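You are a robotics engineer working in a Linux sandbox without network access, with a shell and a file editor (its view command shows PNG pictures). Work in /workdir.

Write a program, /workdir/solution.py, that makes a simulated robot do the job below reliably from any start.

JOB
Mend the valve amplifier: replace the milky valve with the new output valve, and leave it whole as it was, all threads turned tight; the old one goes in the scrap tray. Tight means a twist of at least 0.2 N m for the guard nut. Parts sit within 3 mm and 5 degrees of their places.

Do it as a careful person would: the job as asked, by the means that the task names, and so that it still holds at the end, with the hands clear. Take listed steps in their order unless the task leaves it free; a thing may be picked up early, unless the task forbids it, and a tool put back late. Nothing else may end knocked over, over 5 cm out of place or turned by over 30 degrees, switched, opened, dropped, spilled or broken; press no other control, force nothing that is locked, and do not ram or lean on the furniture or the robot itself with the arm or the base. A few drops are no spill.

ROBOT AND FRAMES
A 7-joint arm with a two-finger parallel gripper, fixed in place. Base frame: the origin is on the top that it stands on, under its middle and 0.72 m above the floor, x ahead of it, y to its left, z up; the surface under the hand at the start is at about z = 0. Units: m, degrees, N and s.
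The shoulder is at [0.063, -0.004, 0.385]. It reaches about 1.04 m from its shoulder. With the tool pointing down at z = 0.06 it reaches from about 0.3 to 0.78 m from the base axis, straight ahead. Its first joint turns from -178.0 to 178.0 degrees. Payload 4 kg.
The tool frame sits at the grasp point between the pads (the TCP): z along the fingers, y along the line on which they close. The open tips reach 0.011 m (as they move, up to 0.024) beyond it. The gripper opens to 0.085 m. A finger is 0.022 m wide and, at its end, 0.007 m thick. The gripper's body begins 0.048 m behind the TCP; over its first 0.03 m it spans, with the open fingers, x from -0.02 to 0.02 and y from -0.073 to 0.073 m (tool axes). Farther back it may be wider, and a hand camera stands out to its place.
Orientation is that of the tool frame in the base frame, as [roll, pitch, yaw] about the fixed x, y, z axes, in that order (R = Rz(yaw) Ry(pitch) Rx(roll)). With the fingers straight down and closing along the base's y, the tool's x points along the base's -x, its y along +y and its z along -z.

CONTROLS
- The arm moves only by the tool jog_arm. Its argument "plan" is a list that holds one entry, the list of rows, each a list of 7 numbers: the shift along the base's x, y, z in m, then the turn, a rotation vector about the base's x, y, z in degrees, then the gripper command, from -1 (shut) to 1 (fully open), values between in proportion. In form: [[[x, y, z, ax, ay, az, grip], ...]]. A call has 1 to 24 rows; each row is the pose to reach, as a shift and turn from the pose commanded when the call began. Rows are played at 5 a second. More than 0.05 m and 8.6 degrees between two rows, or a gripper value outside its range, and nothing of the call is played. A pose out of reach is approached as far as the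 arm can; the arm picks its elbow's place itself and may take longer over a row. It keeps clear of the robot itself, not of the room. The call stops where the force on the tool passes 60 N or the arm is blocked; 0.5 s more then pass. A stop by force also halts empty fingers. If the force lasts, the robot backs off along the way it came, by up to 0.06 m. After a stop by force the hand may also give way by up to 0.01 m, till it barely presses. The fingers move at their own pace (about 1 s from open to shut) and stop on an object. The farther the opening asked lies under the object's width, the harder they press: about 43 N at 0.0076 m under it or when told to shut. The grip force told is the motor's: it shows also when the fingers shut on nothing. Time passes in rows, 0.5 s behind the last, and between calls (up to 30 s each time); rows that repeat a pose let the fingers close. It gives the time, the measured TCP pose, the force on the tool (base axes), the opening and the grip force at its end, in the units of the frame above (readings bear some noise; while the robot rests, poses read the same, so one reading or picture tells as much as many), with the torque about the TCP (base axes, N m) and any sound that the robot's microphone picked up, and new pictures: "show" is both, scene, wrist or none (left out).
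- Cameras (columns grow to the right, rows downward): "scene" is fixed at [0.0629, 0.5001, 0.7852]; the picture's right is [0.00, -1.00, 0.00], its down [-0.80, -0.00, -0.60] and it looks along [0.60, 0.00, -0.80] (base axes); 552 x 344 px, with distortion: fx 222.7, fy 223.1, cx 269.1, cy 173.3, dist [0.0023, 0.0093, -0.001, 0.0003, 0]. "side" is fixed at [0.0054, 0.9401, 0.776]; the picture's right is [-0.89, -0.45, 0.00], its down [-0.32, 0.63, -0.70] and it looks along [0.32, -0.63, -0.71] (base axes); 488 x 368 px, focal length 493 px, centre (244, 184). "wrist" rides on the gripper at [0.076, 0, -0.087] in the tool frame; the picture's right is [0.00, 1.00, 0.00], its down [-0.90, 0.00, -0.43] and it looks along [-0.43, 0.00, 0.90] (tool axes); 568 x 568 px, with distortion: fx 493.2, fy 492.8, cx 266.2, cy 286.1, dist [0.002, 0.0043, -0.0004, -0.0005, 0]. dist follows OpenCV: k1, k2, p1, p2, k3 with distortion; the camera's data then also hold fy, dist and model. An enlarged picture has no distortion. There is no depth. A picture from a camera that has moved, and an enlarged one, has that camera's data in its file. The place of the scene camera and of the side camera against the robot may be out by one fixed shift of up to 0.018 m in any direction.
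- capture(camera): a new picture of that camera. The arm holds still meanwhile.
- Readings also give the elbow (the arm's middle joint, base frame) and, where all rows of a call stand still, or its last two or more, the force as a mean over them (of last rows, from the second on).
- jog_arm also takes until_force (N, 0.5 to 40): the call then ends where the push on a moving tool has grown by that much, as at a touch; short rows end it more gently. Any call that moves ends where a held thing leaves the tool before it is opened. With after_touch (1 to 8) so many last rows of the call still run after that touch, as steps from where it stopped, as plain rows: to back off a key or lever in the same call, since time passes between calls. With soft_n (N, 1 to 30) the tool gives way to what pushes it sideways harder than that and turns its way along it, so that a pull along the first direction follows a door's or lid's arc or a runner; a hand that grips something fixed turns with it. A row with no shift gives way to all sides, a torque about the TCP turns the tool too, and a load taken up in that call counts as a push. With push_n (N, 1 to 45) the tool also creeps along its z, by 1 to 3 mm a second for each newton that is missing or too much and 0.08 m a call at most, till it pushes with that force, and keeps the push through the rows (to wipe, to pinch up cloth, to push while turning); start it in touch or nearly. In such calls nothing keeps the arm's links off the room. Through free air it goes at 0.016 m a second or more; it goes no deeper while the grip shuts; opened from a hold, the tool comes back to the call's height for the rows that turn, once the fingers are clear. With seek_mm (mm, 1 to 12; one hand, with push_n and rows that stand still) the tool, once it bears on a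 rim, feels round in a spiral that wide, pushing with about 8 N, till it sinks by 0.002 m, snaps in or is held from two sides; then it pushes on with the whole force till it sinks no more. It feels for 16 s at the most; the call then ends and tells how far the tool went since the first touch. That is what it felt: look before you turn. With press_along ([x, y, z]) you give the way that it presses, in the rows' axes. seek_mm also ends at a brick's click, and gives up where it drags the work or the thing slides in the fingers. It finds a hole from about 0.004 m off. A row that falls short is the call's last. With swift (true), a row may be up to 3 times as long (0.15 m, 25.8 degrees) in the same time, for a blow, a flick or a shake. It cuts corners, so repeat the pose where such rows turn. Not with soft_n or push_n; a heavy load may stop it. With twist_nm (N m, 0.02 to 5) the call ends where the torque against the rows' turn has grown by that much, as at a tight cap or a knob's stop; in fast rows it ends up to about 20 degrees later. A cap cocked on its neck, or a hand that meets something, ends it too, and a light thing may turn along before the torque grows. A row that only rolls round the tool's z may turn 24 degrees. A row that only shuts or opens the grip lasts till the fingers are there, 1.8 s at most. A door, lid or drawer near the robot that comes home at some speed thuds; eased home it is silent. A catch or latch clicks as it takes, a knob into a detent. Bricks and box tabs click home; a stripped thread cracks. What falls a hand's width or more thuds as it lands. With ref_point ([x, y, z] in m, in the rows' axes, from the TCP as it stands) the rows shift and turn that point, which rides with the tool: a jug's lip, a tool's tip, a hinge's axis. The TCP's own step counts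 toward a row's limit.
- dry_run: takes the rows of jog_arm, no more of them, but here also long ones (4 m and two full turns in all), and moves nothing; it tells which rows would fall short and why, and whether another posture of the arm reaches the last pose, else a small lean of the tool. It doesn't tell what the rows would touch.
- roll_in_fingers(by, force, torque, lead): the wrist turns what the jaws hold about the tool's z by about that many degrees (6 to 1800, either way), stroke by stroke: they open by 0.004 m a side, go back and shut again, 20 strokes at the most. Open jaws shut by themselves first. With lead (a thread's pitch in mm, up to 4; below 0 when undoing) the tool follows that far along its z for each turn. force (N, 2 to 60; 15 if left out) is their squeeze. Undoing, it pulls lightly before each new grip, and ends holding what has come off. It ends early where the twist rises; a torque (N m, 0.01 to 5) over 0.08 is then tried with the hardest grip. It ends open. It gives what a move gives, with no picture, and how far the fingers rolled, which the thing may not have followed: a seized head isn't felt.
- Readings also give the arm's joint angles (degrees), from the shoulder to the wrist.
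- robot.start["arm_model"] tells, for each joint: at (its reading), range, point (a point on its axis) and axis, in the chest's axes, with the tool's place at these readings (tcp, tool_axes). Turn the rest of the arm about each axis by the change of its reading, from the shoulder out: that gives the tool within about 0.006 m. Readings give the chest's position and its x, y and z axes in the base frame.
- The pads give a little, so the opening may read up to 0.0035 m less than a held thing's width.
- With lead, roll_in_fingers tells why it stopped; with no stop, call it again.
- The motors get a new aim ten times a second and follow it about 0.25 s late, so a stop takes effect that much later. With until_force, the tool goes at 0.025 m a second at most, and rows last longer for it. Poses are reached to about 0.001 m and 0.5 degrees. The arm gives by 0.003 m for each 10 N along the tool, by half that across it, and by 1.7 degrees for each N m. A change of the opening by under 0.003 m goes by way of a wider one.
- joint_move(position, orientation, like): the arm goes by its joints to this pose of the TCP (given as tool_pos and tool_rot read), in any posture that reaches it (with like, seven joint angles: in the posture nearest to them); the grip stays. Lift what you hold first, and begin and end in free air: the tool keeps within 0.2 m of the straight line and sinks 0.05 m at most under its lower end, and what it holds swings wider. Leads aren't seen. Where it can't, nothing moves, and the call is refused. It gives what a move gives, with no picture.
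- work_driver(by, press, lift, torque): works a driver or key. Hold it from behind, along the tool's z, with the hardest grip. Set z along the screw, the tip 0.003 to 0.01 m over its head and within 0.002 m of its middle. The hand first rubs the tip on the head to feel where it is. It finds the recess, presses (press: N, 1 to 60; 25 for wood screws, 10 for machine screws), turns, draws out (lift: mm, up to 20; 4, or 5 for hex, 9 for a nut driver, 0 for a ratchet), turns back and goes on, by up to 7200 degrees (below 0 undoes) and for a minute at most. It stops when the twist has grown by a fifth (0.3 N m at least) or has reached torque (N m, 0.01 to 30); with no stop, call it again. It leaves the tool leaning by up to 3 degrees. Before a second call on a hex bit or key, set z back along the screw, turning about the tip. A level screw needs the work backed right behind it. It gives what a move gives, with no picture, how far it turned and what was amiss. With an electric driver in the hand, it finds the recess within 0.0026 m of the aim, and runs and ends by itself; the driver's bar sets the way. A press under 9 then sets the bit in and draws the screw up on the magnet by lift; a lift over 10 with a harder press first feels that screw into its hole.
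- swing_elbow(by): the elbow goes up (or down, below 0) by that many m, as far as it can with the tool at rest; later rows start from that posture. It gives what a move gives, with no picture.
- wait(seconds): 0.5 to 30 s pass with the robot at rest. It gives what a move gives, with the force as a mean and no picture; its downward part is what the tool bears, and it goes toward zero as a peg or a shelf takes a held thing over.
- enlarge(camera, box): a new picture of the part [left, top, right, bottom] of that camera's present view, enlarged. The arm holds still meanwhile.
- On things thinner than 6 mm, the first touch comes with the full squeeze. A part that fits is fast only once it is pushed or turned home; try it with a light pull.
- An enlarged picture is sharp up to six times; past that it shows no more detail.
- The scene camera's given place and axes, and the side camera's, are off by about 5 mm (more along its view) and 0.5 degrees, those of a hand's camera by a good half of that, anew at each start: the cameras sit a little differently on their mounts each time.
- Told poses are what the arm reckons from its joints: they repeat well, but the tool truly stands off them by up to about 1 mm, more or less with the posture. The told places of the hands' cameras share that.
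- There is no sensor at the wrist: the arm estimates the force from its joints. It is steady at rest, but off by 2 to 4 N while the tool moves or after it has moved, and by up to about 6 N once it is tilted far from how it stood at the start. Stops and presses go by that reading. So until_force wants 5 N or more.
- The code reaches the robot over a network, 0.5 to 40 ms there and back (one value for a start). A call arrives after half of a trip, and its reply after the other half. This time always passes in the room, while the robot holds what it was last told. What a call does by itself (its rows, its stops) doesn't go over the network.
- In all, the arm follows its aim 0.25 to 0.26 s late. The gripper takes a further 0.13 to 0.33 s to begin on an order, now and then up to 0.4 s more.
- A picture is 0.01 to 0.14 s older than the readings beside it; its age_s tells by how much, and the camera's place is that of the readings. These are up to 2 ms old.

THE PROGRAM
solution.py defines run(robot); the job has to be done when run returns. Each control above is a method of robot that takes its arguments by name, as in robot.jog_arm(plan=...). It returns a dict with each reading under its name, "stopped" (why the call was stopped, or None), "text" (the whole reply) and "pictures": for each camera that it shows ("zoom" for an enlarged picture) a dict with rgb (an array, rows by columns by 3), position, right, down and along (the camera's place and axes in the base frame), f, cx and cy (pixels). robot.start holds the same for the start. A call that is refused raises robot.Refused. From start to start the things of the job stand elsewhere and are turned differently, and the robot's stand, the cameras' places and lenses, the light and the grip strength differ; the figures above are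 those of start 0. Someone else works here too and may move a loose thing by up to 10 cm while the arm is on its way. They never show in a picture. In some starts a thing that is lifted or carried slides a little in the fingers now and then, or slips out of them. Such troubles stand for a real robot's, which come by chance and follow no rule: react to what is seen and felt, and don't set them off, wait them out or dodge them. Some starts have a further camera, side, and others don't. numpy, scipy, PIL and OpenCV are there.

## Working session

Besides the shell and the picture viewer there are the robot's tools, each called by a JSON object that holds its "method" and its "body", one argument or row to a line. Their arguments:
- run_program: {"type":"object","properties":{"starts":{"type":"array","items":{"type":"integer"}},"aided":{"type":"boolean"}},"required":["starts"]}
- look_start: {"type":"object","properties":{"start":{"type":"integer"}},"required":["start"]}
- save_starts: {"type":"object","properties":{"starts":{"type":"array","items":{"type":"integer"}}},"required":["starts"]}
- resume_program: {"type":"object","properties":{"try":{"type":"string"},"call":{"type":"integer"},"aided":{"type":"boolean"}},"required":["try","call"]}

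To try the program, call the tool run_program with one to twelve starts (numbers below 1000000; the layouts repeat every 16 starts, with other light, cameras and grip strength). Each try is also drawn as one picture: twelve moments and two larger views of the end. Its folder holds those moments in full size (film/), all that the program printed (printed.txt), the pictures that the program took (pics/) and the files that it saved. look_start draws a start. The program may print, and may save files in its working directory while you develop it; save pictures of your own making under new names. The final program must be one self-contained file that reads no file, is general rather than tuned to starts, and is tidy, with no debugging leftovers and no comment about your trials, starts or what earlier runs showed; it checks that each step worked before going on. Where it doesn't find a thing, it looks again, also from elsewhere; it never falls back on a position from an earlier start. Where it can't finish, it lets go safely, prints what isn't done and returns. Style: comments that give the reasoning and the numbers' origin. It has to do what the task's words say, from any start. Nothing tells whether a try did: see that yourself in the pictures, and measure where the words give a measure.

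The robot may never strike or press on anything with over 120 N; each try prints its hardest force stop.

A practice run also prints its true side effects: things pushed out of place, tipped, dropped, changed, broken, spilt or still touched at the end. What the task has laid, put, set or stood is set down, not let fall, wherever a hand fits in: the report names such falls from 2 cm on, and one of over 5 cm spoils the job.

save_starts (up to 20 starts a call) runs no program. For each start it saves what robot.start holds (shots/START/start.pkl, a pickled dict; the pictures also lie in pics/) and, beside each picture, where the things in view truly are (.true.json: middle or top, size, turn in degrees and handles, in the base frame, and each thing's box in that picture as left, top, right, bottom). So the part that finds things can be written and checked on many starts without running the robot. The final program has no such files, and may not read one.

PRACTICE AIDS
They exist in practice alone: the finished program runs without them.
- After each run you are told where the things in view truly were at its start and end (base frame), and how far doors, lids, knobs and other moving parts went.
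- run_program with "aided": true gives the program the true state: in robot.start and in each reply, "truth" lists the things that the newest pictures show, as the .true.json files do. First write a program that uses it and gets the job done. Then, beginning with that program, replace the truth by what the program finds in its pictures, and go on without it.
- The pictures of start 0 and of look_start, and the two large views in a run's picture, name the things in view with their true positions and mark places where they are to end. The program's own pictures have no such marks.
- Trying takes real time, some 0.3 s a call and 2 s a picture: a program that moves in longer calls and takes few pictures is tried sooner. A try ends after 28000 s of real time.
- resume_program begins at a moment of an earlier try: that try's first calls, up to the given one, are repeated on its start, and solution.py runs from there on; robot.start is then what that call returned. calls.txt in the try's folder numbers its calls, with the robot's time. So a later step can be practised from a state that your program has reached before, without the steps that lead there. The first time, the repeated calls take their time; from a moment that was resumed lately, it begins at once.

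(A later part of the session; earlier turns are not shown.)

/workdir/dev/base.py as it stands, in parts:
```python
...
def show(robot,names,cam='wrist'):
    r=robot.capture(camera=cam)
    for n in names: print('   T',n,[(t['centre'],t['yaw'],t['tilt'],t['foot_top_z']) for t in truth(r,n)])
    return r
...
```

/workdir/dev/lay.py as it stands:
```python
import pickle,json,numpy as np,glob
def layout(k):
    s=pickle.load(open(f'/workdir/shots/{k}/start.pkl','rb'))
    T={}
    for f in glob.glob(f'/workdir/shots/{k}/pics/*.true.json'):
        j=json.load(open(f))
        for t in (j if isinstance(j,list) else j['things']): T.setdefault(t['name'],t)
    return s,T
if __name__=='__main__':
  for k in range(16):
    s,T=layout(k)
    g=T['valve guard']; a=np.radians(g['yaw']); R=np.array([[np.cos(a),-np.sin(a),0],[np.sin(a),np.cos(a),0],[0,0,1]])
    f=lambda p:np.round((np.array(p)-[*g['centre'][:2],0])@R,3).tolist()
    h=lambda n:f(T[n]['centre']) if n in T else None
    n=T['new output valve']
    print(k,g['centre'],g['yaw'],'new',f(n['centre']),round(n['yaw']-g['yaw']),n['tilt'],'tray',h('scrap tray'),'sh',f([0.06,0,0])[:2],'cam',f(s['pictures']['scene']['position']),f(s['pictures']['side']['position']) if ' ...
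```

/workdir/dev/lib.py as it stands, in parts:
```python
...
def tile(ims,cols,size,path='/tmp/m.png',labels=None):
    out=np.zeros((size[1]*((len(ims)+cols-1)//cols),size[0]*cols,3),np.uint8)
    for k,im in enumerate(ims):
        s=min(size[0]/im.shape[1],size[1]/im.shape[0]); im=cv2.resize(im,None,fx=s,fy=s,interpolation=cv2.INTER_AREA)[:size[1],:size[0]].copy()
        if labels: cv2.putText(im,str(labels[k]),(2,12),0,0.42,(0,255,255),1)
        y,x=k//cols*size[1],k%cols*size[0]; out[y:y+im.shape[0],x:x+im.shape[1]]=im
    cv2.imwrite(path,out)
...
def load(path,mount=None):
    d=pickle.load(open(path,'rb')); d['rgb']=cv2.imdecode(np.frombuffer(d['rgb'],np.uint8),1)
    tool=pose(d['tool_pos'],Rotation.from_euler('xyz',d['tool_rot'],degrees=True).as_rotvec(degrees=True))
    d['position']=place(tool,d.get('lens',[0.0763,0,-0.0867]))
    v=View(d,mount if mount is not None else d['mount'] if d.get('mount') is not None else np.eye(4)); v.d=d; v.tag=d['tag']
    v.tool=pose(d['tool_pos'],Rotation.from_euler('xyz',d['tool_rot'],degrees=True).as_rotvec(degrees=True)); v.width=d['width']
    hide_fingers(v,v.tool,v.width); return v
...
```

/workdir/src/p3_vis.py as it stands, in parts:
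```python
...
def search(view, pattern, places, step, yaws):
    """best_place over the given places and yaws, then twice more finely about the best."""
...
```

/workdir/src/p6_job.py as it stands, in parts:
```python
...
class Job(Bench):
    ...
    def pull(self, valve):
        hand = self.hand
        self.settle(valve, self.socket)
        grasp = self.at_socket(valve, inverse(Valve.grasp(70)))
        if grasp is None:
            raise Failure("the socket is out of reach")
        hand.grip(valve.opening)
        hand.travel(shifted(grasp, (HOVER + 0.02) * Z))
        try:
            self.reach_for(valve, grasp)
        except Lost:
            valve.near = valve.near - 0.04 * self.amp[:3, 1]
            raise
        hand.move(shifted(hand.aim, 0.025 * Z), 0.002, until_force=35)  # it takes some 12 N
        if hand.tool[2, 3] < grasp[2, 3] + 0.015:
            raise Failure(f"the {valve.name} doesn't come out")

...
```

{"method": "run_program", "body": {
  "starts": [0,3,8,10],
  "aided": true
}}

```text
start 0: the program ran to its end; ended at 536 s after 258 calls; force stops 0; side effects: mend nut1 on the floor; picture: runs/022_start0/film.png
truly, at the start (base frame, m): valve guard middle [0.29, 0.39, 0.158], turned -90.0 degrees; rectifier valve middle [0.29, 0.446, 0.111], turned -90.0 degrees; new output valve middle [0.381, 0.635, 0.025], turned 28.0 degrees; red driver valve middle [0.29, 0.334, 0.111], turned -90.0 degrees; guard nut middle [0.29, 0.495, 0.172], turned -90.0 degrees; guard nut middle [0.29, 0.285, 0.172], turned -90.0 degrees; milky valve middle [0.29, 0.39, 0.111], turned -90.0 degrees; scrap tray inside top [0.315, 0.168, 0.013], turned -90.0 degrees; boom microphone middle [0.58, 0.08, 0.287], turned 90.0 degrees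; valve amplifier middle [0.319, 0.39, 0.092], turned -90.0 degrees; amplifier leaflet middle [0.599, 0.465, 0.133], turned -82.0 degrees; red work board middle [0.315, 0.39, 0.013], turned -90.0 degrees; scrap tray middle [0.315, 0.168, 0.023], turned -90.0 degrees
truly, at the end (base frame, m): valve guard middle [0.29, 0.39, 0.159], turned -90.0 degrees; rectifier valve middle [0.29, 0.446, 0.111], turned -90.0 degrees; new output valve middle [0.354, 0.619, 0.025], turned -145.0 degrees; red driver valve middle [0.29, 0.334, 0.111], turned -90.0 degrees; guard nut middle [0.29, 0.495, 0.172], turned -90.0 degrees; guard nut middle [-1.623, 0.298, -0.708], turned -176.0 degrees; milky valve middle [0.29, 0.39, 0.111], turned -90.0 degrees; scrap tray inside top [0.315, 0.168, 0.013], turned -90.0 degrees; amplifier leaflet middle [0.599, 0.465, 0.133], turned -82.0 degrees; valve amplifier middle [0.319, 0.39, 0.092], turned -90.0 degrees; red work board middle [0.315, 0.39, 0.013], turned -90.0 degrees; boom microphone middle [0.58, 0.08, 0.287], turned 90.0 degrees; scrap tray middle [0.315, 0.168, 0.023], turned -90.0 degrees
0 O (([65,-18,173],0),'F',1) []  end tilt 0 34s
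1 I (([110,-172,12],90),'R',5) [0] h end tilt 0 91s
2 S (([105,-1,178],0),'F',3) []  end tilt 1 43s
3 G (([91,-10,173],0),'F',2) []  end tilt 0 35s
[258 t536] 4 O FAILED [(([-105, 0, 172], 0), 'R', 446)] Failure("the fingers can't get at the first nut")

start 3: the program ran to its end; ended at 651 s after 351 calls; force stops 0; side effects: mend output broken; picture: runs/022_start3/film.png
truly, at the start (base frame, m): valve guard middle [0.552, 0.141, 0.158], turned -135.0 degrees; rectifier valve middle [0.591, 0.181, 0.111], turned -135.0 degrees; new output valve middle [0.623, 0.345, 0.025], turned 91.0 degrees; red driver valve middle [0.512, 0.102, 0.111], turned -135.0 degrees; guard nut middle [0.626, 0.216, 0.172], turned -135.0 degrees; guard nut middle [0.477, 0.067, 0.172], turned -135.0 degrees; milky valve middle [0.552, 0.141, 0.111], turned -135.0 degrees; scrap tray inside top [0.412, -0.033, 0.013], turned -135.0 degrees; valve amplifier middle [0.572, 0.121, 0.092], turned -135.0 degrees; red work board middle [0.569, 0.124, 0.013], turned -135.0 degrees; scrap tray middle [0.412, -0.033, 0.023], turned -135.0 degrees; boom microphone middle [0.537, -0.283, 0.287], turned 45.0 degrees
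truly, at the end (base frame, m): valve guard middle [0.552, 0.141, 0.159], turned -135.0 degrees; rectifier valve middle [0.591, 0.181, 0.111], turned -135.0 degrees; new output valve middle [-0.572, 6.053, -60.736], turned -64.0 degrees; red driver valve middle [0.512, 0.102, 0.111], turned -135.0 degrees; guard nut middle [0.576, 0.423, 0.012], turned -96.0 degrees; guard nut middle [0.477, 0.067, 0.172], turned -135.0 degrees; milky valve middle [0.552, 0.141, 0.111], turned -135.0 degrees; scrap tray inside top [0.412, -0.033, 0.013], turned -135.0 degrees; red work board middle [0.569, 0.124, 0.013], turned -135.0 degrees; valve amplifier middle [0.572, 0.121, 0.092], turned -135.0 degrees
0 O (([-137,-72,16],180),'F',2) []  end tilt 180 29s
[351 t651] 1 I FAILED [(([-158, -58, 16], 180), 'F', 2), (([-216, -185, 12], 90), 'R', 1), (([-217, -182, 12], 90), 'R', 1), (([-217, -182, 12], 90), 'R', 2), (([-217, -182, 12], 90), 'R', 1), (([-216, -183, 12], 90), 'R', 1), (([-216, -183, 12], 90), 'R', 2), (([-216, -183, 12], 90), 'R', 1), (([-216, -183, 12], 90), 'R', 2), (([-216, -183, 12], 90), 'R', 1), (([-217, -183, 12], 90), 'R', 1)] Failure("rounds ['lies upside ', 'had to be la', 'had to be la', 'had to be la', 'had to be la', 'had to be la', 'had to be la', 'had to be la', 'had to be la', 'had to be la', 'had to be la', 'had to be la']")

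start 8: the program ran to its end; ended at 913 s after 491 calls; force stops 0; side effects: none; picture: runs/022_start8/film.png
truly, at the start (base frame, m): valve guard middle [0.446, 0.106, 0.158], turned -135.0 degrees; rectifier valve middle [0.485, 0.146, 0.111], turned -135.0 degrees; new output valve middle [0.662, 0.227, 0.024], turned -126.0 degrees; red driver valve middle [0.406, 0.066, 0.111], turned -135.0 degrees; guard nut middle [0.52, 0.18, 0.172], turned -135.0 degrees; guard nut middle [0.371, 0.032, 0.172], turned -135.0 degrees; milky valve middle [0.446, 0.106, 0.111], turned -135.0 degrees; scrap tray inside top [0.306, -0.069, 0.013], turned -135.0 degrees; boom microphone middle [0.431, -0.318, 0.287], turned 45.0 degrees; amplifier leaflet middle [0.723, -0.049, 0.133], turned -131.0 degrees; valve amplifier middle [0.466, 0.085, 0.092], turned -135.0 degrees; scrap tray middle [0.306, -0.069, 0.023], turned -135.0 degrees; red work board middle [0.463, 0.088, 0.013], turned -135.0 degrees
truly, at the end (base frame, m): valve guard middle [0.446, 0.106, 0.159], turned -135.0 degrees; rectifier valve middle [0.485, 0.146, 0.111], turned -135.0 degrees; new output valve middle [0.662, 0.227, 0.024], turned -126.0 degrees; red driver valve middle [0.406, 0.067, 0.111], turned -135.0 degrees; guard nut middle [0.516, 0.204, 0.173], turned -94.0 degrees; guard nut middle [0.371, 0.032, 0.172], turned -135.0 degrees; milky valve middle [0.446, 0.106, 0.111], turned -135.0 degrees; scrap tray inside top [0.306, -0.069, 0.013], turned -135.0 degrees; valve amplifier middle [0.466, 0.086, 0.092], turned -135.0 degrees; red work board middle [0.463, 0.088, 0.013], turned -135.0 degrees; amplifier leaflet middle [0.723, -0.049, 0.133],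 turned -131.0 degrees; scrap tray middle [0.306, -0.069, 0.023], turned -135.0 degrees
0 I (([-172,-79,16],180),'F',1) [90, 0] lhh end tilt 0 139s
[491 t913] 1 S FAILED [(([-114, -21, 173], 180), 'F', 1), (([-116, -21, 173], 180), 'F', 1), (([-116, -21, 173], 180), 'F', 2), (([-116, -20, 173], 180), 'F', 2), (([-116, -20, 173], 180), 'F', 2), (([-116, -20, 173], 180), 'F', 2), (([-116, -20, 173], 180), 'F', 2), (([-118, -20, 173], 180), 'F', 1), (([-118, -20, 173], 180), 'F', 1), (([-118, -20, 173], 180), 'F', 2), (([-118, -20, 173], 180), 'F', 1), (([-118, -20, 173], 180), 'F', 1)] Failure("rounds ['lies upside ', 'lies upside ', 'lies upside ', 'lies upside ', 'lies upside ', 'lies upside ', 'lies upside ', 'lies upside ', 'lies upside ', 'lies upside ', 'lies upside ', 'lies upside ']")

start 10: the program ran to its end; ended at 786 s after 376 calls; force stops 0; side effects: none; picture: runs/022_start10/film.png
truly, at the start (base frame, m): valve guard middle [0.29, 0.49, 0.158], turned -90.0 degrees; rectifier valve middle [0.29, 0.546, 0.111], turned -90.0 degrees; new output valve middle [0.235, 0.746, 0.024], turned -141.0 degrees; red driver valve middle [0.29, 0.434, 0.111], turned -90.0 degrees; guard nut middle [0.29, 0.595, 0.172], turned -90.0 degrees; guard nut middle [0.29, 0.385, 0.172], turned -90.0 degrees; milky valve middle [0.29, 0.49, 0.111], turned -90.0 degrees; scrap tray inside top [0.315, 0.268, 0.013], turned -90.0 degrees; valve amplifier middle [0.319, 0.49, 0.092], turned -90.0 degrees
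truly, at the end (base frame, m): valve guard middle [0.29, 0.49, 0.159], turned -90.0 degrees; rectifier valve middle [0.29, 0.546, 0.111], turned -90.0 degrees; new output valve middle [0.235, 0.746, 0.024], turned -141.0 degrees; red driver valve middle [0.29, 0.434, 0.111], turned -90.0 degrees; guard nut middle [0.275, 0.642, 0.016], turned -168.0 degrees; guard nut middle [0.29, 0.385, 0.172], turned -90.0 degrees; milky valve middle [0.29, 0.49, 0.111], turned -90.0 degrees; scrap tray inside top [0.315, 0.268, 0.013], turned -90.0 degrees; valve amplifier middle [0.319, 0.49, 0.092], turned -90.0 degrees; red work board middle [0.315, 0.49, 0.013], turned -90.0 degrees; amplifier leaflet middle [0.62, 0.59, 0.133], turned -92.0 degrees; scrap tray middle [0.315, 0.268, 0.023], turned -90.0 degrees
0 G (([-116,-13,173],0),'F',1) []  end tilt 0 26s
1 O (([-311,-225,12],90),'R',3) [90, 0, 0, 0] hhh end tilt 0 185s
2 I natural the second nut slipped out of the fingers
3 S (([-105,0,178],0),'F',3) []  end tilt 0 20s
4 G (([-69,-17,173],180),'F',1) [0] lh end tilt 0 102s
[376 t786] 5 O FAILED [(([-152, -14, 16], 0), 'F', 2), (([-152, -14, 16], 0), 'F', 2), (([-152, -14, 16], 0), 'F', 3)] Failure('there is no clear way for the arm')
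```

```bash
cd /workdir && cat > dev/show.py <<'E'
#!/usr/bin/env python3
# show.py run section-regex [n] : compact log
import sys,re
L=open(f'/workdir/runs/{sys.argv[1]}/log.txt').read().split('\n')
i=[k for k,l in enumerate(L) if re.search(sys.argv[2],l)][int(sys.argv[4]) if len(sys.argv)>4 else 0]
for l in L[i:i+int(sys.argv[3])]:
    l=re.sub(r'array\(\[|\]\)|  +',' ',l); l=re.sub(r'\{like.*?\} ','',l); l=re.sub(r' Mz \S+','',l).replace('0.0,','0,').replace('until_force','uf').replace('the force on the tool changed by as much as was asked; the commanded','FORCE')
    l=re.sub(r' F \[.*?,.*?,(.*?)\]',r' Fz\1',l)
    print(l[:190])
E
python3 dev/show.py 022_start3 '===== 0' 34; python3 dev/show.py 022_start3 'LOST.*upside' 75
```

```text
# ===== 0 O
107 jog_a t221 {n: 3,end: [0,0,80,0,0,0,0]} | [580.9,424.1,145.0] [-179.9,0.1,44.8] Fz-0.2 w 0.0241 45.1 [39,64,0,47,0,69,6] 
108 joint t224 | [625.6,216.2,228.5] [179.8,-0.1,21.2] Fz0.7 w 0.0241 45.0 [21,49,0,65,0,66,0] 
109 jog_a t226 {n: 4,end: [-25.9,119.3,0,0,0,0,36]} | [600,334.2,229.1] [-179.9,-0.2,21.0] Fz1.5 w 0.0361 0.0 [32,53,1,56,-1,71,-10] heard: thud
110 jog_a t229 {uf: 15,n: 8,end: [0,0,40,0,0,0,36]} | [599.6,335.2,268.1] [180,-0.1,21.0] Fz-0.1 w 0.0361 0.0 [32,51,1,52,0,77,-10] heard: crash
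# feel short 0.4
# > find second nut
111 joint t231 | [603.9,335.9,226.0] [179.9,-10.3,25.9] Fz1.7 w 0.0361 0.0 [32,46,0,71,2,52,-7] 
112 joint t233 | [585.6,330.1,199.8] [178.7,-20.8,32.2] Fz0.9 w 0.0361 0.1 [32,41,-1,91,4,27,-4] 
113 jog_a t235 {n: 1,end: [0,0,0,0,0,0,85]} | [585.6,330.4,199.6] [178.7,-20.8,32.2] Fz1.04 w 0.0848 0.0 [32,41,-1,91,4,27,-4] 
114 capture find
# spot second nut 0.88 55 true-est [-0.67 -1.42 -1.5 ] tilt 180
# > approach second nut
115 jog_a t237 {n: 1,end: [0,0,0,0,0,0,36]} | [585.6,330.4,199.6] [178.7,-20.8,32.2] Fz0.5 w 0.0361 0.1 [32,42,-1,91,4,27,-4] 
116 joint t239 | [597.7,310.6,153.7] [173.7,-8.5,61.3] Fz2.2 w 0.0361 0.0 [30,50,-1,80,3,40,28] 
117 joint t242 | [598.4,290.3,113.6] [-179.9,0.1,89.9] Fz0.9 w 0.0361 0.1 [27,58,-2,68,2,54,60] 
118 jog_a t243 {n: 2,end: [0,0,-40,0,0,0,36]} | [600.7,290.2,81.0] [179.2,0.5,89.6] Fz12.3 w 0.0361 0.0 [28,61,-2,68,3,50,59] 
119 enlarge sight
# sight second nut ( -0.23, 1.29, 0. , 0. , 0. , 0.  , 'true-est [-0.44 -2.71 -1.5 ] tilt 180')
120 jog_a t244 {n: 1,end: [-0.2,1.3,0,0,0,0,36]} | [601.0,290.2,80.9] [179.0,0.5,89.5] Fz12.9 w 0.0361 0.1 [28,61,-2,68,3,50,59] 
# > feels_upright second nut
121 jog_a t245 {n: 1,end: [0,0,0,0,0,0,19]} | [601.1,290.5,81.0] [178.9,0.3,89.6] Fz13.07 w 0.0188 0.0 [28,61,-2,69,3,50,59] 
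122 jog_a t246 {uf: 6,n: 14,end: [0,0,-40,0,0,0,19]} | [600.8,291.1,80.2] [178.4,0.6,89.4] Fz1.2 w 0.0188 0.0 [28,61,-1,69,3,49,59] stopped in row 3: FORCE pose now lies on the row's line, a
123 jog_a t249 {uf: 6,n: 16,end: [0,0,-45.7,0,0,0,19]} | [601.5,290.2,47.7] [178.3,0.9,89.4] Fz2.6 w 0.0188 0.0 [28,64,-1,69,3,46,58] stopped in row 13: FORCE pose now lies on the row's line
124 jog_a t250 {uf: 6,n: 5,end: [0,0,-13.2,0,0,0,19]} | [601.5,290.6,46.0] [178.4,0.6,89.3] Fz1.5 w 0.0188 0.2 [28,64,-1,69,3,46,58] stopped in row 4: FORCE pose now lies on the row's line, 
# feel short 11.5
125 jog_a t251 {n: 1,end: [0,0,8.5,0,0,0,19]} | [601.0,290.4,54.5] [178.4,0.5,89.3] Fz1.8 w 0.0188 0.0 [28,63,-1,69,3,47,58] 
126 jog_a t252 {n: 1,end: [0,0,0,0,0,0,36]} | [601.0,290.6,54.5] [178.7,0.6,89.2] Fz0.7 w 0.0361 0.0 [28,63,-2,69,3,47,58] 
127 jog_a t254 {uf: 7,n: 7,end: [0,0,-20,0,0,0,36]} | [601.5,290.4,34.7] [178.7,0.6,89.2] Fz1.5 w 0.0361 0.1 [28,65,-1,68,4,46,58] 
# feel short 0.2
128 jog_a t255 {n: 1,end: [0,0,0,0,0,0,0]} | [601.8,290.6,34.0] [178.6,0.6,89.7] Fz1.3 w 0.0241 44.9 [28,65,-2,68,4,45,59] 
129 jog_a t258 {uf: 15,n: 9,end: [0,0,40,0,0,0,0]} | [601.0,290,74.0] [178.5,0.7,89.6] Fz-0.1 w 0.0241 45.2 [28,61,-2,69,4,49,58] 
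# feel short 0.5
# ===== 1 I
# LOST the second nut lies upside down
148 jog_a t289 {uf: 15,n: 8,end: [0,0,40,0,0,0,36]} | [624.8,295.3,94.2] [-179.9,0,44.9] Fz0.0 w 0.0361 0.1 [27,63,-1,60,1,57,17] 
# feel short 0.3
# > approach second nut
149 jog_a t291 {n: 1,end: [0,0,0,0,0,0,36]} | [624.8,295.3,94.1] [-179.8,0,44.9] Fz-0.06 w 0.0361 0.0 [27,63,-1,60,1,57,17] 
150 jog_a t292 {n: 3,end: [0,0,62.3,0,0,0,36]} | [624.3,295.2,156.6] [-179.8,0,44.9] Fz-0.3 w 0.0361 0.0 [27,58,-2,59,1,63,17] 
151 joint t295 | [624.8,302.6,155.8] [179.8,19.9,90.1] Fz-0.4 w 0.0361 0.0 [35,69,-2,37,18,86,51] 
152 jog_a t296 {n: 3,end: [0,0,-80,0,0,0,36]} | [625.1,301.8,75.9] [179.9,20,90.0] Fz-0.1 w 0.0361 0.1 [35,75,-2,38,18,79,49] 
153 enlarge sight
# sight second nut (  0.58, -0.14, 0. , 0. , 0. , 0.  , 'true-est [-1.27 -0.44 2.5 ] tilt 180')
154 jog_a t296 {n: 1,end: [0.6,-0.1,0,0,0,0,36]} | [625.5,302.0,77.0] [179.8,19.9,90.0] Fz-0.5 w 0.0361 0.1 [35,75,-2,38,18,79,49] 
155 jog_a t300 {uf: 7,n: 14,end: [0,0,-40,0,0,0,36]} | [625.2,302.2,36.4] [179.9,19.9,90.0] Fz1.1 w 0.0361 0.1 [35,79,-1,37,18,77,48] 
# feel short -0.4
156 jog_a t301 {n: 1,end: [0,0,0,0,0,0,0]} | [625.1,302.2,36.5] [179.9,19.9,90.0] Fz1.32 w 0.0241 44.9 [35,79,-1,37,18,77,48] 
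157 jog_a t304 {uf: 15,n: 9,end: [0,0,40,0,0,0,0]} | [624.9,301.9,76.5] [179.9,19.9,90.0] Fz-1.3 w 0.0241 44.6 [35,75,-2,38,18,79,49] 
# feel short 0.3
# > park
# > set_down 
158 jog_a t307 {n: 3,end: [0,0,64.6,0,0,0,0]} | [624.9,301.5,141.1] [179.9,19.9,90.1] Fz-0.8 w 0.0241 44.6 [35,70,-2,37,18,85,50] 
159 joint t310 | [566.6,525.1,75.0] [177.4,-13.4,82.9] Fz0.9 w 0.0241 45.3 [42,69,-2,51,-6,48,43] 
160 joint t313 | [545.3,647.5,83.0] [-177.3,-38.0,56.9] Fz1.7 w 0.0241 45.1 [50,68,-2,65,-30,11,36] 
161 joint t315 | [568.0,607.0,96.9] [-171.3,-51.3,20.5] Fz1.5 w 0.0241 45.0 [58,67,1,78,-56,-24,29] 
162 joint t318 | [553.5,426.4,141.4] [-179.4,-67.0,-6.6] Fz2.1 w 0.0241 44.7 [65,66,0,92,-81,-62,23] 
163 jog_a t319 {n: 3,end: [0,0,-80,0,0,0,0]} | [553.4,427.3,61.2] [-179.4,-67.1,-6.5] Fz2.9 w 0.0241 44.6 [66,77,1,86,-79,-62,18] 
164 jog_a t320 {n: 1,end: [0,0,0,-0,-0,0,0]} | [553.5,427.0,61.1] [-179.4,-67.0,-6.5] Fz2.79 w 0.0241 44.2 [66,77,1,86,-79,-62,18] 
165 jog_a t324 {uf: 7,n: 21,end: [0,0,-60,-0,-0,0,0]} | [554.6,427.3,20.7] [-179.1,-67.5,-6.9] Fz4.0 w 0.0241 44.6 [66,82,1,82,-79,-62,16] stopped in row 17: FORCE pose now lies on the row's
166 jog_a t325 {uf: 7,n: 7,end: [0,0,-19.3,-0,-0,0,0]} | [554.0,427.4,20.8] [-179.8,-67.4,-6.3] Fz2.8 w 0.0241 44.7 [66,82,1,82,-79,-62,17] stopped in row 3: FORCE pose now lies on the row's
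# feel short 19.4
167 jog_a t326 {n: 1,end: [0,0,0,0,0,0,36]} | [553.7,426.6,20.8] [-179.8,-66.9,-5.8] Fz2.84 w 0.0361 0.0 [66,82,1,83,-78,-62,16] 
168 jog_a t328 {uf: 15,n: 9,end: [0,0,40,0,0,0,36]} | [553.1,426.9,60.6] [-179.7,-66.9,-5.9] Fz1.9 w 0.0361 0.1 [66,76,1,87,-79,-62,18] 
# feel short 0.2
# LOST the second nut had to be laid upright
169 jog_a t330 {uf: 15,n: 9,end: [0,0,40,0,0,0,36]} | [553.6,427.0,100.5] [-179.7,-66.9,-5.8] Fz0.6 w 0.0361 0.1 [65,71,1,90,-80,-62,20] 
# feel short 0.3
# > find second nut
170 joint t333 | [575.0,552.9,120.6] [-159.5,-50.8,0.3] Fz2.0 w 0.0361 0.1 [57,63,0,88,-53,-31,13] 
171 joint t336 | [557.7,556.6,155.6] [-163.9,-37.8,22.8] Fz1.9 w 0.0361 0.1 [48,54,0,85,-25,0,6] 
172 joint t338 | [564.9,417.8,191.3] [179.3,-20.6,39.4] Fz0.0 w 0.0361 0.0 [40,46,1,83,1,31,-1] 
173 jog_a t339 {n: 1,end: [0,0,0,0,0,0,85]} | [564.6,417.5,191.0] [179.5,-20.4,39.4] Fz0.85 w 0.0851 0.0 [40,46,0,83,0,31,-1] 
174 capture find
# spot second nut 0.90 121 true-est [-1.6 -0.52 -1. ] tilt 90
# > approach second nut
175 jog_a t341 {n: 1,end: [0,0,0,0,0,0,36]} | [564.6,417.5,191.0] [179.5,-20.4,39.4] Fz1.03 w 0.0356 0.1 [40,46,0,83,0,31,-1] 
176 joint t344 | [575.9,425.2,84.6] [179.7,0.1,75.1] Fz-0.5 w 0.0356 0.1 [39,68,-1,50,1,62,35] 
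177 jog_a t345 {n: 1,end: [0,0,-20,0,0,0,36]} | [575.3,425.6,65.4] [179.7,0,75.1] Fz2.1 w 0.0356 0.0 [39,70,-1,50,1,60,35] 
178 enlarge sight
# sight second nut ( 0.89, 0.89, 0. , 0. , 0. , 0.  , 'true-est [-2.49 -1.41 -1. ] tilt 90')
179 jog_a t346 {n: 1,end: [0.9,0.9,0,0,0,-0,36]} | [576.5,426.8,65.1] [179.7,0,75.1] Fz0.8 w 0.0356 0.0 [39,70,-1,49,1,60,35] 
180 jog_a t349 {uf: 7,n: 14,end: [0,0,-40,0,0,-0,36]} | [576.6,426.4,24.9] [179.7,0,75.1] Fz1.3 w 0.0356 0.0 [39,74,-1,49,1,58,35] 
# feel short -0.4
181 jog_a t351 {n: 1,end: [0,0,0,0,0,0,0]} | [576.7,426.3,24.8] [-179.8,0.1,75.1] Fz0.58 w 0.0129 44.7 [39,74,-1,48,1,58,35] 
182 jog_a t353 {uf: 15,n: 8,end: [0,0,40,0,0,0,0]} | [576.5,426.5,64.5] [-179.8,0.1,75.1] Fz-1.5 w 0.0129 44.9 [39,70,-1,49,1,61,35] 
# feel short 0.8
# > park
# > set_down 
183 joint t354 | [576.5,424.9,64.8] [180,0.1,84.2] Fz-0.5 w 0.0129 44.9 [39,70,-2,49,2,61,44] 
184 jog_a t355 {n: 1,end: [0,0,0,-0,-0,0,0]} | [576.3,425.0,64.7] [-180,0.1,84.1] Fz0.1 w 0.0129 44.8 [39,70,-2,49,2,61,44] 
185 jog_a t359 {uf: 7,n: 21,end: [0,0,-60,-0,-0,0,0]} | [576.9,424.7,24.9] [-180,0.1,84.1] Fz1.5 w 0.0129 44.7 [38,74,-2,48,2,58,44] stopped in row 17: FORCE pose now lies on the row's line,
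186 jog_a t360 {uf: 7,n: 7,end: [0,0,-19.9,-0,-0,0,0]} | [576.8,424.9,24.9] [-180,0.1,84.1] Fz1.4 w 0.0129 45.2 [38,74,-2,49,3,58,44] stopped in row 4: FORCE pose now lies on the row's line,
# feel short 19.9
187 jog_a t361 {n: 1,end: [0,0,0,0,0,0,36]} | [576.7,424.9,24.8] [-180,0.1,84.1] Fz0.64 w 0.0364 0.0 [38,74,-2,49,3,58,44] 
188 jog_a t364 {uf: 15,n: 9,end: [0,0,40,0,0,0,36]} | [576.1,424.4,64.1] [-180,0.1,84.1] Fz-0.5 w 0.0364 0.0 [38,70,-2,50,3,60,44] 
# feel short 0.8
# LOST the second nut had to be laid upright
189 jog_a t366 {uf: 15,n: 8,end: [0,0,40,0,0,0,36]} | [576.2,424.5,104.5] [180,0.1,84.2] Fz-0.3 w 0.0364 0.0 [38,67,-3,49,3,64,44] 
# feel short 0.4
# > find second nut
190 joint t369 | [564.5,417.6,190.9] [179.3,-20.4,39.6] Fz0.1 w 0.0364 0.0 [40,46,1,83,1,31,-1] 
191 jog_a t371 {n: 1,end: [0,0,0,0,0,0,85]} | [564.4,417.8,191.4] [179.3,-20.4,39.6] Fz-0.19 w 0.0848 0.1 [40,46,1,83,1,31,-1] 
192 capture find
# spot second nut 0.91 121 true-est [-1.04 -0.3 -1. ] tilt 90
# > approach second nut
193 jog_a t373 {n: 1,end: [0,0,0,0,0,0,36]} | [564.4,417.8,191.4] [179.3,-20.4,39.6] Fz-0.12 w 0.0361 0.0 [40,46,1,83,1,31,-1] 
194 joint t376 | [578.1,423.1,64.9] [179.8,0,74.8] Fz0.7 w 0.0361 0.0 [39,70,0,50,1,60,35] 
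195 enlarge sight
```

View /workdir/runs/022_start3/film.png

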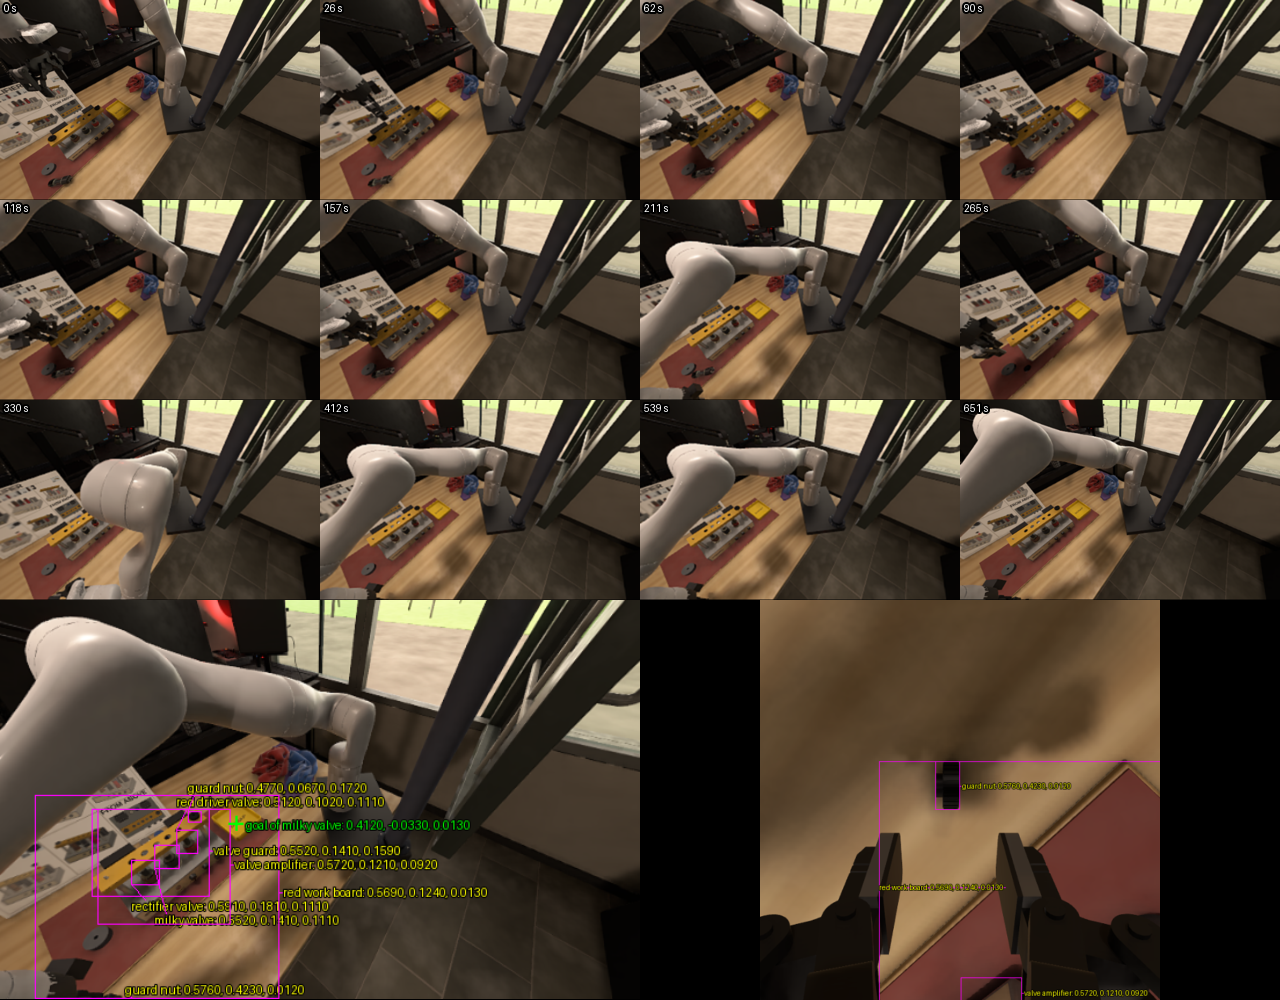

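```bash
cd /workdir && grep -E '^(11[7-9]|12[0-9]) ' runs/022_start3/log.txt | cut -d'|' -f2 | cut -c1-110; cat > /tmp/a.py <<'E'
exec(open('/workdir/dev/lib.py').read())
v=load('/workdir/runs/022_start3/v119.pkl'); print([ (t['name'],t['centre']) for t in v.d['truth']])
ims=[np.clip(load('/workdir/runs/022_start3/v%s.pkl'%n).rgb[...,::-1]*1.6,0,255).astype(np.uint8) for n in ('114','119')]
fs=sorted(glob.glob('/workdir/runs/022_start3/film/*')); print(fs)
tile(ims,2,(500,500))
E
python3 /tmp/a.py; python3 dev/show.py 022_start8 'LOST.*upside' 24 1;  python3 dev/show.py 022_start10 '===== 5' 50
```

```text
 [598.4,290.3,113.6] [-179.9,0.1,89.9] F [-0.5,0.7,0.9] Mz -0.13 w 0.0361 0.1 [27,58,-2,68,2,54,60] 
 [600.7,290.2,81.0] [179.2,0.5,89.6] F [-3.2,-1.2,12.3] Mz 0.06 w 0.0361 0.0 [28,61,-2,68,3,50,59] 
119 enlarge sight
 [601.0,290.2,80.9] [179.0,0.5,89.5] F [-1.5,-2.0,12.9] Mz 0.04 w 0.0361 0.1 [28,61,-2,68,3,50,59] 
 [601.1,290.5,81.0] [178.9,0.3,89.6] F [-1.83,-2.19,13.07] Mz -0.04 w 0.0188 0.0 [28,61,-2,69,3,50,59] 
 [600.8,291.1,80.2] [178.4,0.6,89.4] F [-1.1,2.8,1.2] Mz 0.0 w 0.0188 0.0 [28,61,-1,69,3,49,59] stopped in row
 [601.5,290.2,47.7] [178.3,0.9,89.4] F [0.4,1.2,2.6] Mz 0.09 w 0.0188 0.0 [28,64,-1,69,3,46,58] stopped in row
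 [601.5,290.6,46.0] [178.4,0.6,89.3] F [-0.8,3.0,1.5] Mz 0.16 w 0.0188 0.2 [28,64,-1,69,3,46,58] stopped in ro
 [601.0,290.4,54.5] [178.4,0.5,89.3] F [-0.9,1.8,1.8] Mz 0.01 w 0.0188 0.0 [28,63,-1,69,3,47,58] 
 [601.0,290.6,54.5] [178.7,0.6,89.2] F [-1.15,2.24,0.7] Mz -0.02 w 0.0361 0.0 [28,63,-2,69,3,47,58] 
 [601.5,290.4,34.7] [178.7,0.6,89.2] F [-1.1,2.9,1.5] Mz 0.21 w 0.0361 0.1 [28,65,-1,68,4,46,58] 
 [601.8,290.6,34.0] [178.6,0.6,89.7] F [-0.41,2.86,1.3] Mz 0.26 w 0.0241 44.9 [28,65,-2,68,4,45,59] 
 [601.0,290.0,74.0] [178.5,0.7,89.6] F [-1.8,2.6,-0.1] Mz -0.33 w 0.0241 45.2 [28,61,-2,69,4,49,58] 
# LOST the second nut lies upside down
205 jog_a t394 {uf: 15,n: 8,end: [0,0,40,0,0,0,36]} | [511.8,205.9,251.3] [179.8,-0.1,90.0] Fz-1.1 w 0.036 0.0 [23,34,-3,90,2,56,64] 
# feel short 0.2
# > approach second nut
206 jog_a t395 {n: 1,end: [0,0,0,0,0,0,36]} | [511.8,205.9,251.4] [179.8,-0.1,90.0] Fz-0.64 w 0.036 0.0 [23,34,-3,90,2,56,64] 
207 jog_a t397 {n: 1,end: [0,0,15.5,0,0,0,36]} | [512.2,205.0,266.9] [179.7,-0.1,90.0] Fz-0.4 w 0.036 0.1 [22,33,-3,89,2,58,64] 
208 joint t400 | [487.8,191.6,239.8] [175.5,12.5,59.5] Fz0.7 w 0.036 0.1 [30,37,-2,88,12,65,23] 
209 joint t402 | [478.3,178.6,228.0] [156.4,13.0,27.1] Fz-0.5 w 0.036 0.0 [36,42,-1,87,23,70,-19] 
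210 joint t405 | [481.1,173.3,230.0] [140.1,-5.9,1.9] Fz-1.9 w 0.036 0.1 [44,46,1,86,33,76,-60] 
211 joint t408 | [493.8,183.4,244.5] [138.5,-37.8,-15.4] Fz0.5 w 0.036 0.1 [50,51,1,85,44,82,-102] 
212 joint t411 | [506.8,214.8,267.4] [179.9,-67.0,-59.8] Fz-0.7 w 0.036 0.0 [58,55,2,84,54,87,-143] 
213 jog_a t412 {n: 2,end: [0,0,-40,0,0,0,36]} | [507.0,214.7,226.7] [179.8,-67.1,-59.8] Fz2.6 w 0.036 0.1 [58,60,3,83,54,85,-146] 
214 enlarge sight
# sight second nut None
# > find second nut
215 joint t415 | [489.4,186.9,227.8] [152.0,-39.7,-28.7] Fz-0.4 w 0.036 0.1 [51,48,3,89,41,73,-110] 
216 joint t417 | [477.0,187.2,246.1] [157.4,-17.2,-14.0] Fz-0.1 w 0.036 0.1 [43,36,2,95,29,63,-75] 
217 joint t420 | [479.1,199.1,288.5] [170.8,-10.5,4.6] Fz-0.6 w 0.036 0.1 [34,25,0,100,16,52,-40] 
218 joint t422 | [495.4,204.1,357.1] [178.1,-20.8,25.2] Fz-0.2 w 0.036 0.1 [26,13,-1,105,4,41,-4] 
219 jog_a t424 {n: 1,end: [0,0,0,0,0,0,85]} | [496.2,203.6,357.3] [178.1,-20.8,25.2] Fz0.7 w 0.0852 0.1 [26,13,-1,105,4,41,-4] 
220 capture find
# spot second nut 0.88 37 true-est [ 0.08 -1.07 -1.5 ] tilt 180
221 jog_a t426 {n: 1,end: [0,0,0,0,0,0,36]} | [496.2,203.6,357.2] [178.1,-20.8,25.2] Fz1.19 w 0.036 0.1 [26,13,-1,105,4,41,-4] 
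222 joint t429 | [509.1,205.6,296.0] [173.2,-8.1,57.6] Fz0.9 w 0.036 0.1 [25,24,0,98,2,47,31] 
# ===== 5 O
329 jog_a t664 {n: 3,end: [0,0,80,0,0,0,0]} | [107.5,688.6,145.4] [-179.9,0.1,90.1] Fz-0.3 w 0.024 49.7 [85,68,-2,39,1,74,4] 
330 joint t666 | [288.8,595.4,228.1] [-180,0.2,69.0] Fz-0.1 w 0.024 49.9 [69,54,1,54,-1,72,1] 
331 jog_a t667 {n: 3,end: [-77.4,48.9,0,0,0,0,36]} | [211.7,644.1,228.1] [179.8,0.3,69.0] Fz-0.1 w 0.0355 0.0 [77,58,1,45,-1,77,-7] heard: thud
332 jog_a t670 {uf: 15,n: 8,end: [0,0,40,0,0,0,36]} | [212.3,644.3,268.0] [179.9,0.2,69.0] Fz0.1 w 0.0355 0.0 [77,57,1,40,-1,83,-7] 
# feel short 0.5
# > find second nut
333 joint t674 | [211.4,641.0,228.0] [-172.3,-7.9,104.5] Fz-0.8 w 0.0355 0.1 [71,55,-2,53,-9,70,36] 
334 joint t677 | [222.6,633.0,199.8] [-179.6,-20.2,136.4] Fz-0.6 w 0.0355 0.1 [66,53,0,66,-23,57,82] 
335 jog_a t678 {n: 1,end: [0,0,0,0,0,0,85]} | [222.5,633.0,199.7] [-179.6,-20.2,136.4] Fz-0.49 w 0.0852 0.0 [66,53,0,66,-23,57,82] 
336 capture find
# spot second nut 0.00 2 true-est [290. 385. 176.5] tilt 0
# spot second nut 0.00 119 true-est [290. 385. 176.5] tilt 0
# spot second nut 0.00 3 true-est [290. 385. 176.5] tilt 0
# spot second nut 0.58 225 true-est [ 0.63 112.57 -62. ] tilt 0
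# spot second nut 0.82 1697 true-est [-1.37 1.68 -1.5 ] tilt 0
# > approach second nut
# > nudge second nut
337 jog_a t694 {n: 1,end: [0,0,0,0,0,0,0]} | [221.9,633.4,199.4] [-179.6,-20.2,136.4] Fz-1.83 w 0.0 40.0 [66,53,0,66,-22,57,82] 
338 jog_a t695 {n: 1,end: [0,0,17.1,0,0,0,0]} | [221.8,633.1,216.7] [-179.6,-20.2,136.4] Fz-1.6 w 0.0 40.1 [66,51,0,65,-22,59,80] 
339 joint t698 | [268.9,654.8,165.3] [-173.4,-7.7,115.1] Fz0.2 w 0.0 40.6 [68,65,1,41,-12,73,51] 
340 joint t700 | [319.9,650.2,116.8] [179.8,5.0,90.0] Fz-0.3 w 0.0 40.7 [69,79,2,18,0,88,21] 
341 jog_a t701 {n: 2,end: [0,0,-40,0,0,0,0]} | [320,650.8,79.3] [179.8,5.0,90.1] Fz3.0 w 0.0 40.3 [69,82,2,19,0,84,21] 
342 jog_a t702 {uf: 7,n: 14,end: [0,0,-40,0,0,0,0]} | [320,651.0,79.3] [179.8,5.0,90.1] Fz1.3 w 0.0 40.1 [69,82,2,19,0,84,21] stopped in row 3: FORCE pose now lies on the row's line, as far 
343 jog_a t703 {uf: 7,n: 15,end: [0,0,-42.4,0,0,0,0]} | [319.9,650.8,79.3] [179.8,5.0,90.1] Fz1.8 w 0.0 40.1 [69,82,2,19,0,84,21] stopped in row 3: FORCE pose now lies on the row's line, as 
# feel short 42.4
344 jog_a t705 {uf: 15,n: 8,end: [0,0,40,0,0,0,0]} | [319.7,650.8,119.6] [179.8,4.9,90.1] Fz-1.6 w 0.0 40.0 [69,79,2,18,0,88,21] 
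# feel short -0.3
# > find second nut
345 joint t708 | [275.2,667.1,155.8] [172.7,-7.9,82.0] Fz-1.5 w 0.0 40.4 [76,61,3,54,5,57,5] 
346 joint t711 | [186.3,621.2,198.7] [175.2,-22.5,79.0] Fz-1.0 w 0.0 40.0 [81,42,0,90,12,26,-13] 
347 jog_a t713 {n: 1,end: [0,0,0,0,0,0,85]} | [186.8,621.2,198.3] [175.6,-22.6,78.8] Fz-0.31 w 0.0852 0.1 [81,42,0,90,12,26,-13] 
348 capture find
# spot second nut 0.41 121 true-est [ 79.97 -21.88 -6. ] tilt 0
# spot second nut 0.75 1842 true-est [-0.26 0.34 -1.5 ] tilt 0
349 jog_a t715 {n: 1,end: [0,0,19.2,0,0,0,85]} | [186.9,620.7,217.2] [175.6,-22.6,78.8] Fz-0.7 w 0.0852 0.0 [80,41,0,89,12,28,-12] 
350 joint t717 | [268.9,627.8,202.8] [176.2,-14.7,89.3] Fz-0.6 w 0.0852 0.1 [71,48,0,74,-2,43,19] 
351 joint t719 | [330.9,629.4,200.5] [-177.3,-14.2,103.5] Fz-0.4 w 0.0852 0.0 [62,55,1,58,-14,59,49] 
352 joint t722 | [385.3,625.3,217.4] [-174.4,-24.6,122.7] Fz-1.0 w 0.0852 0.2 [51,63,-2,42,-24,74,78] 
353 jog_a t722 {n: 1,end: [0,0,-20,0,0,0,85]} | [385.5,625.5,198.7] [-174.5,-24.6,122.7] Fz-0.6 w 0.0852 0.1 [51,64,-3,43,-24,72,79] 
354 jog_a t723 {n: 1,end: [0,0,0,0,0,0,85]} | [385.3,625.3,197.6] [-174.4,-24.5,122.7] Fz-1.63 w 0.0852 0.1 [51,64,-2,43,-24,72,79] 
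355 capture find
# spot second nut 0.48 99 true-est [-90.26 17.23 -6. ] tilt 0
# spot second nut 0.77 1441 true-est [-1.37 1.23 -1.5 ] tilt 0
# > nudge second nut
356 jog_a t738 {n: 1,end: [0,0,0,0,0,0,0]} | [385.3,625.3,197.7] [-174.4,-24.5,122.7] Fz-1.01 w 0.0 40.1 [51,64,-2,43,-24,72,79] 
357 joint t741 | [399.4,642.7,319.7] [175.0,-26.9,127.3] Fz-0.8 w 0.0 39.8 [51,54,-4,42,-22,72,78] 
358 joint t743 | [366.1,665.0,274.6] [-178.6,-14.3,108.9] Fz-0.5 w 0.0 40.1 [60,62,0,30,-12,80,50] 
359 joint t745 | [331.8,683.7,242.4] [176.1,-4.4,90.0] Fz-0.3 w 0.0 40.1 [69,69,2,19,0,87,21] 
360 joint t746 | [319.6,651.1,116.8] [-179.9,5.1,90.1] Fz0.2 w 0.0 39.7 [69,80,2,16,0,89,21] Traceback (most recent call last):
  File "/tmp/a.py", line 2, in <module>
    v=load('/workdir/runs/022_start3/v119.pkl'); print([ (t['name'],t['centre']) for t in v.d['truth']])
                                                                    ~^^^^^^^^^^
KeyError: 'centre'
```

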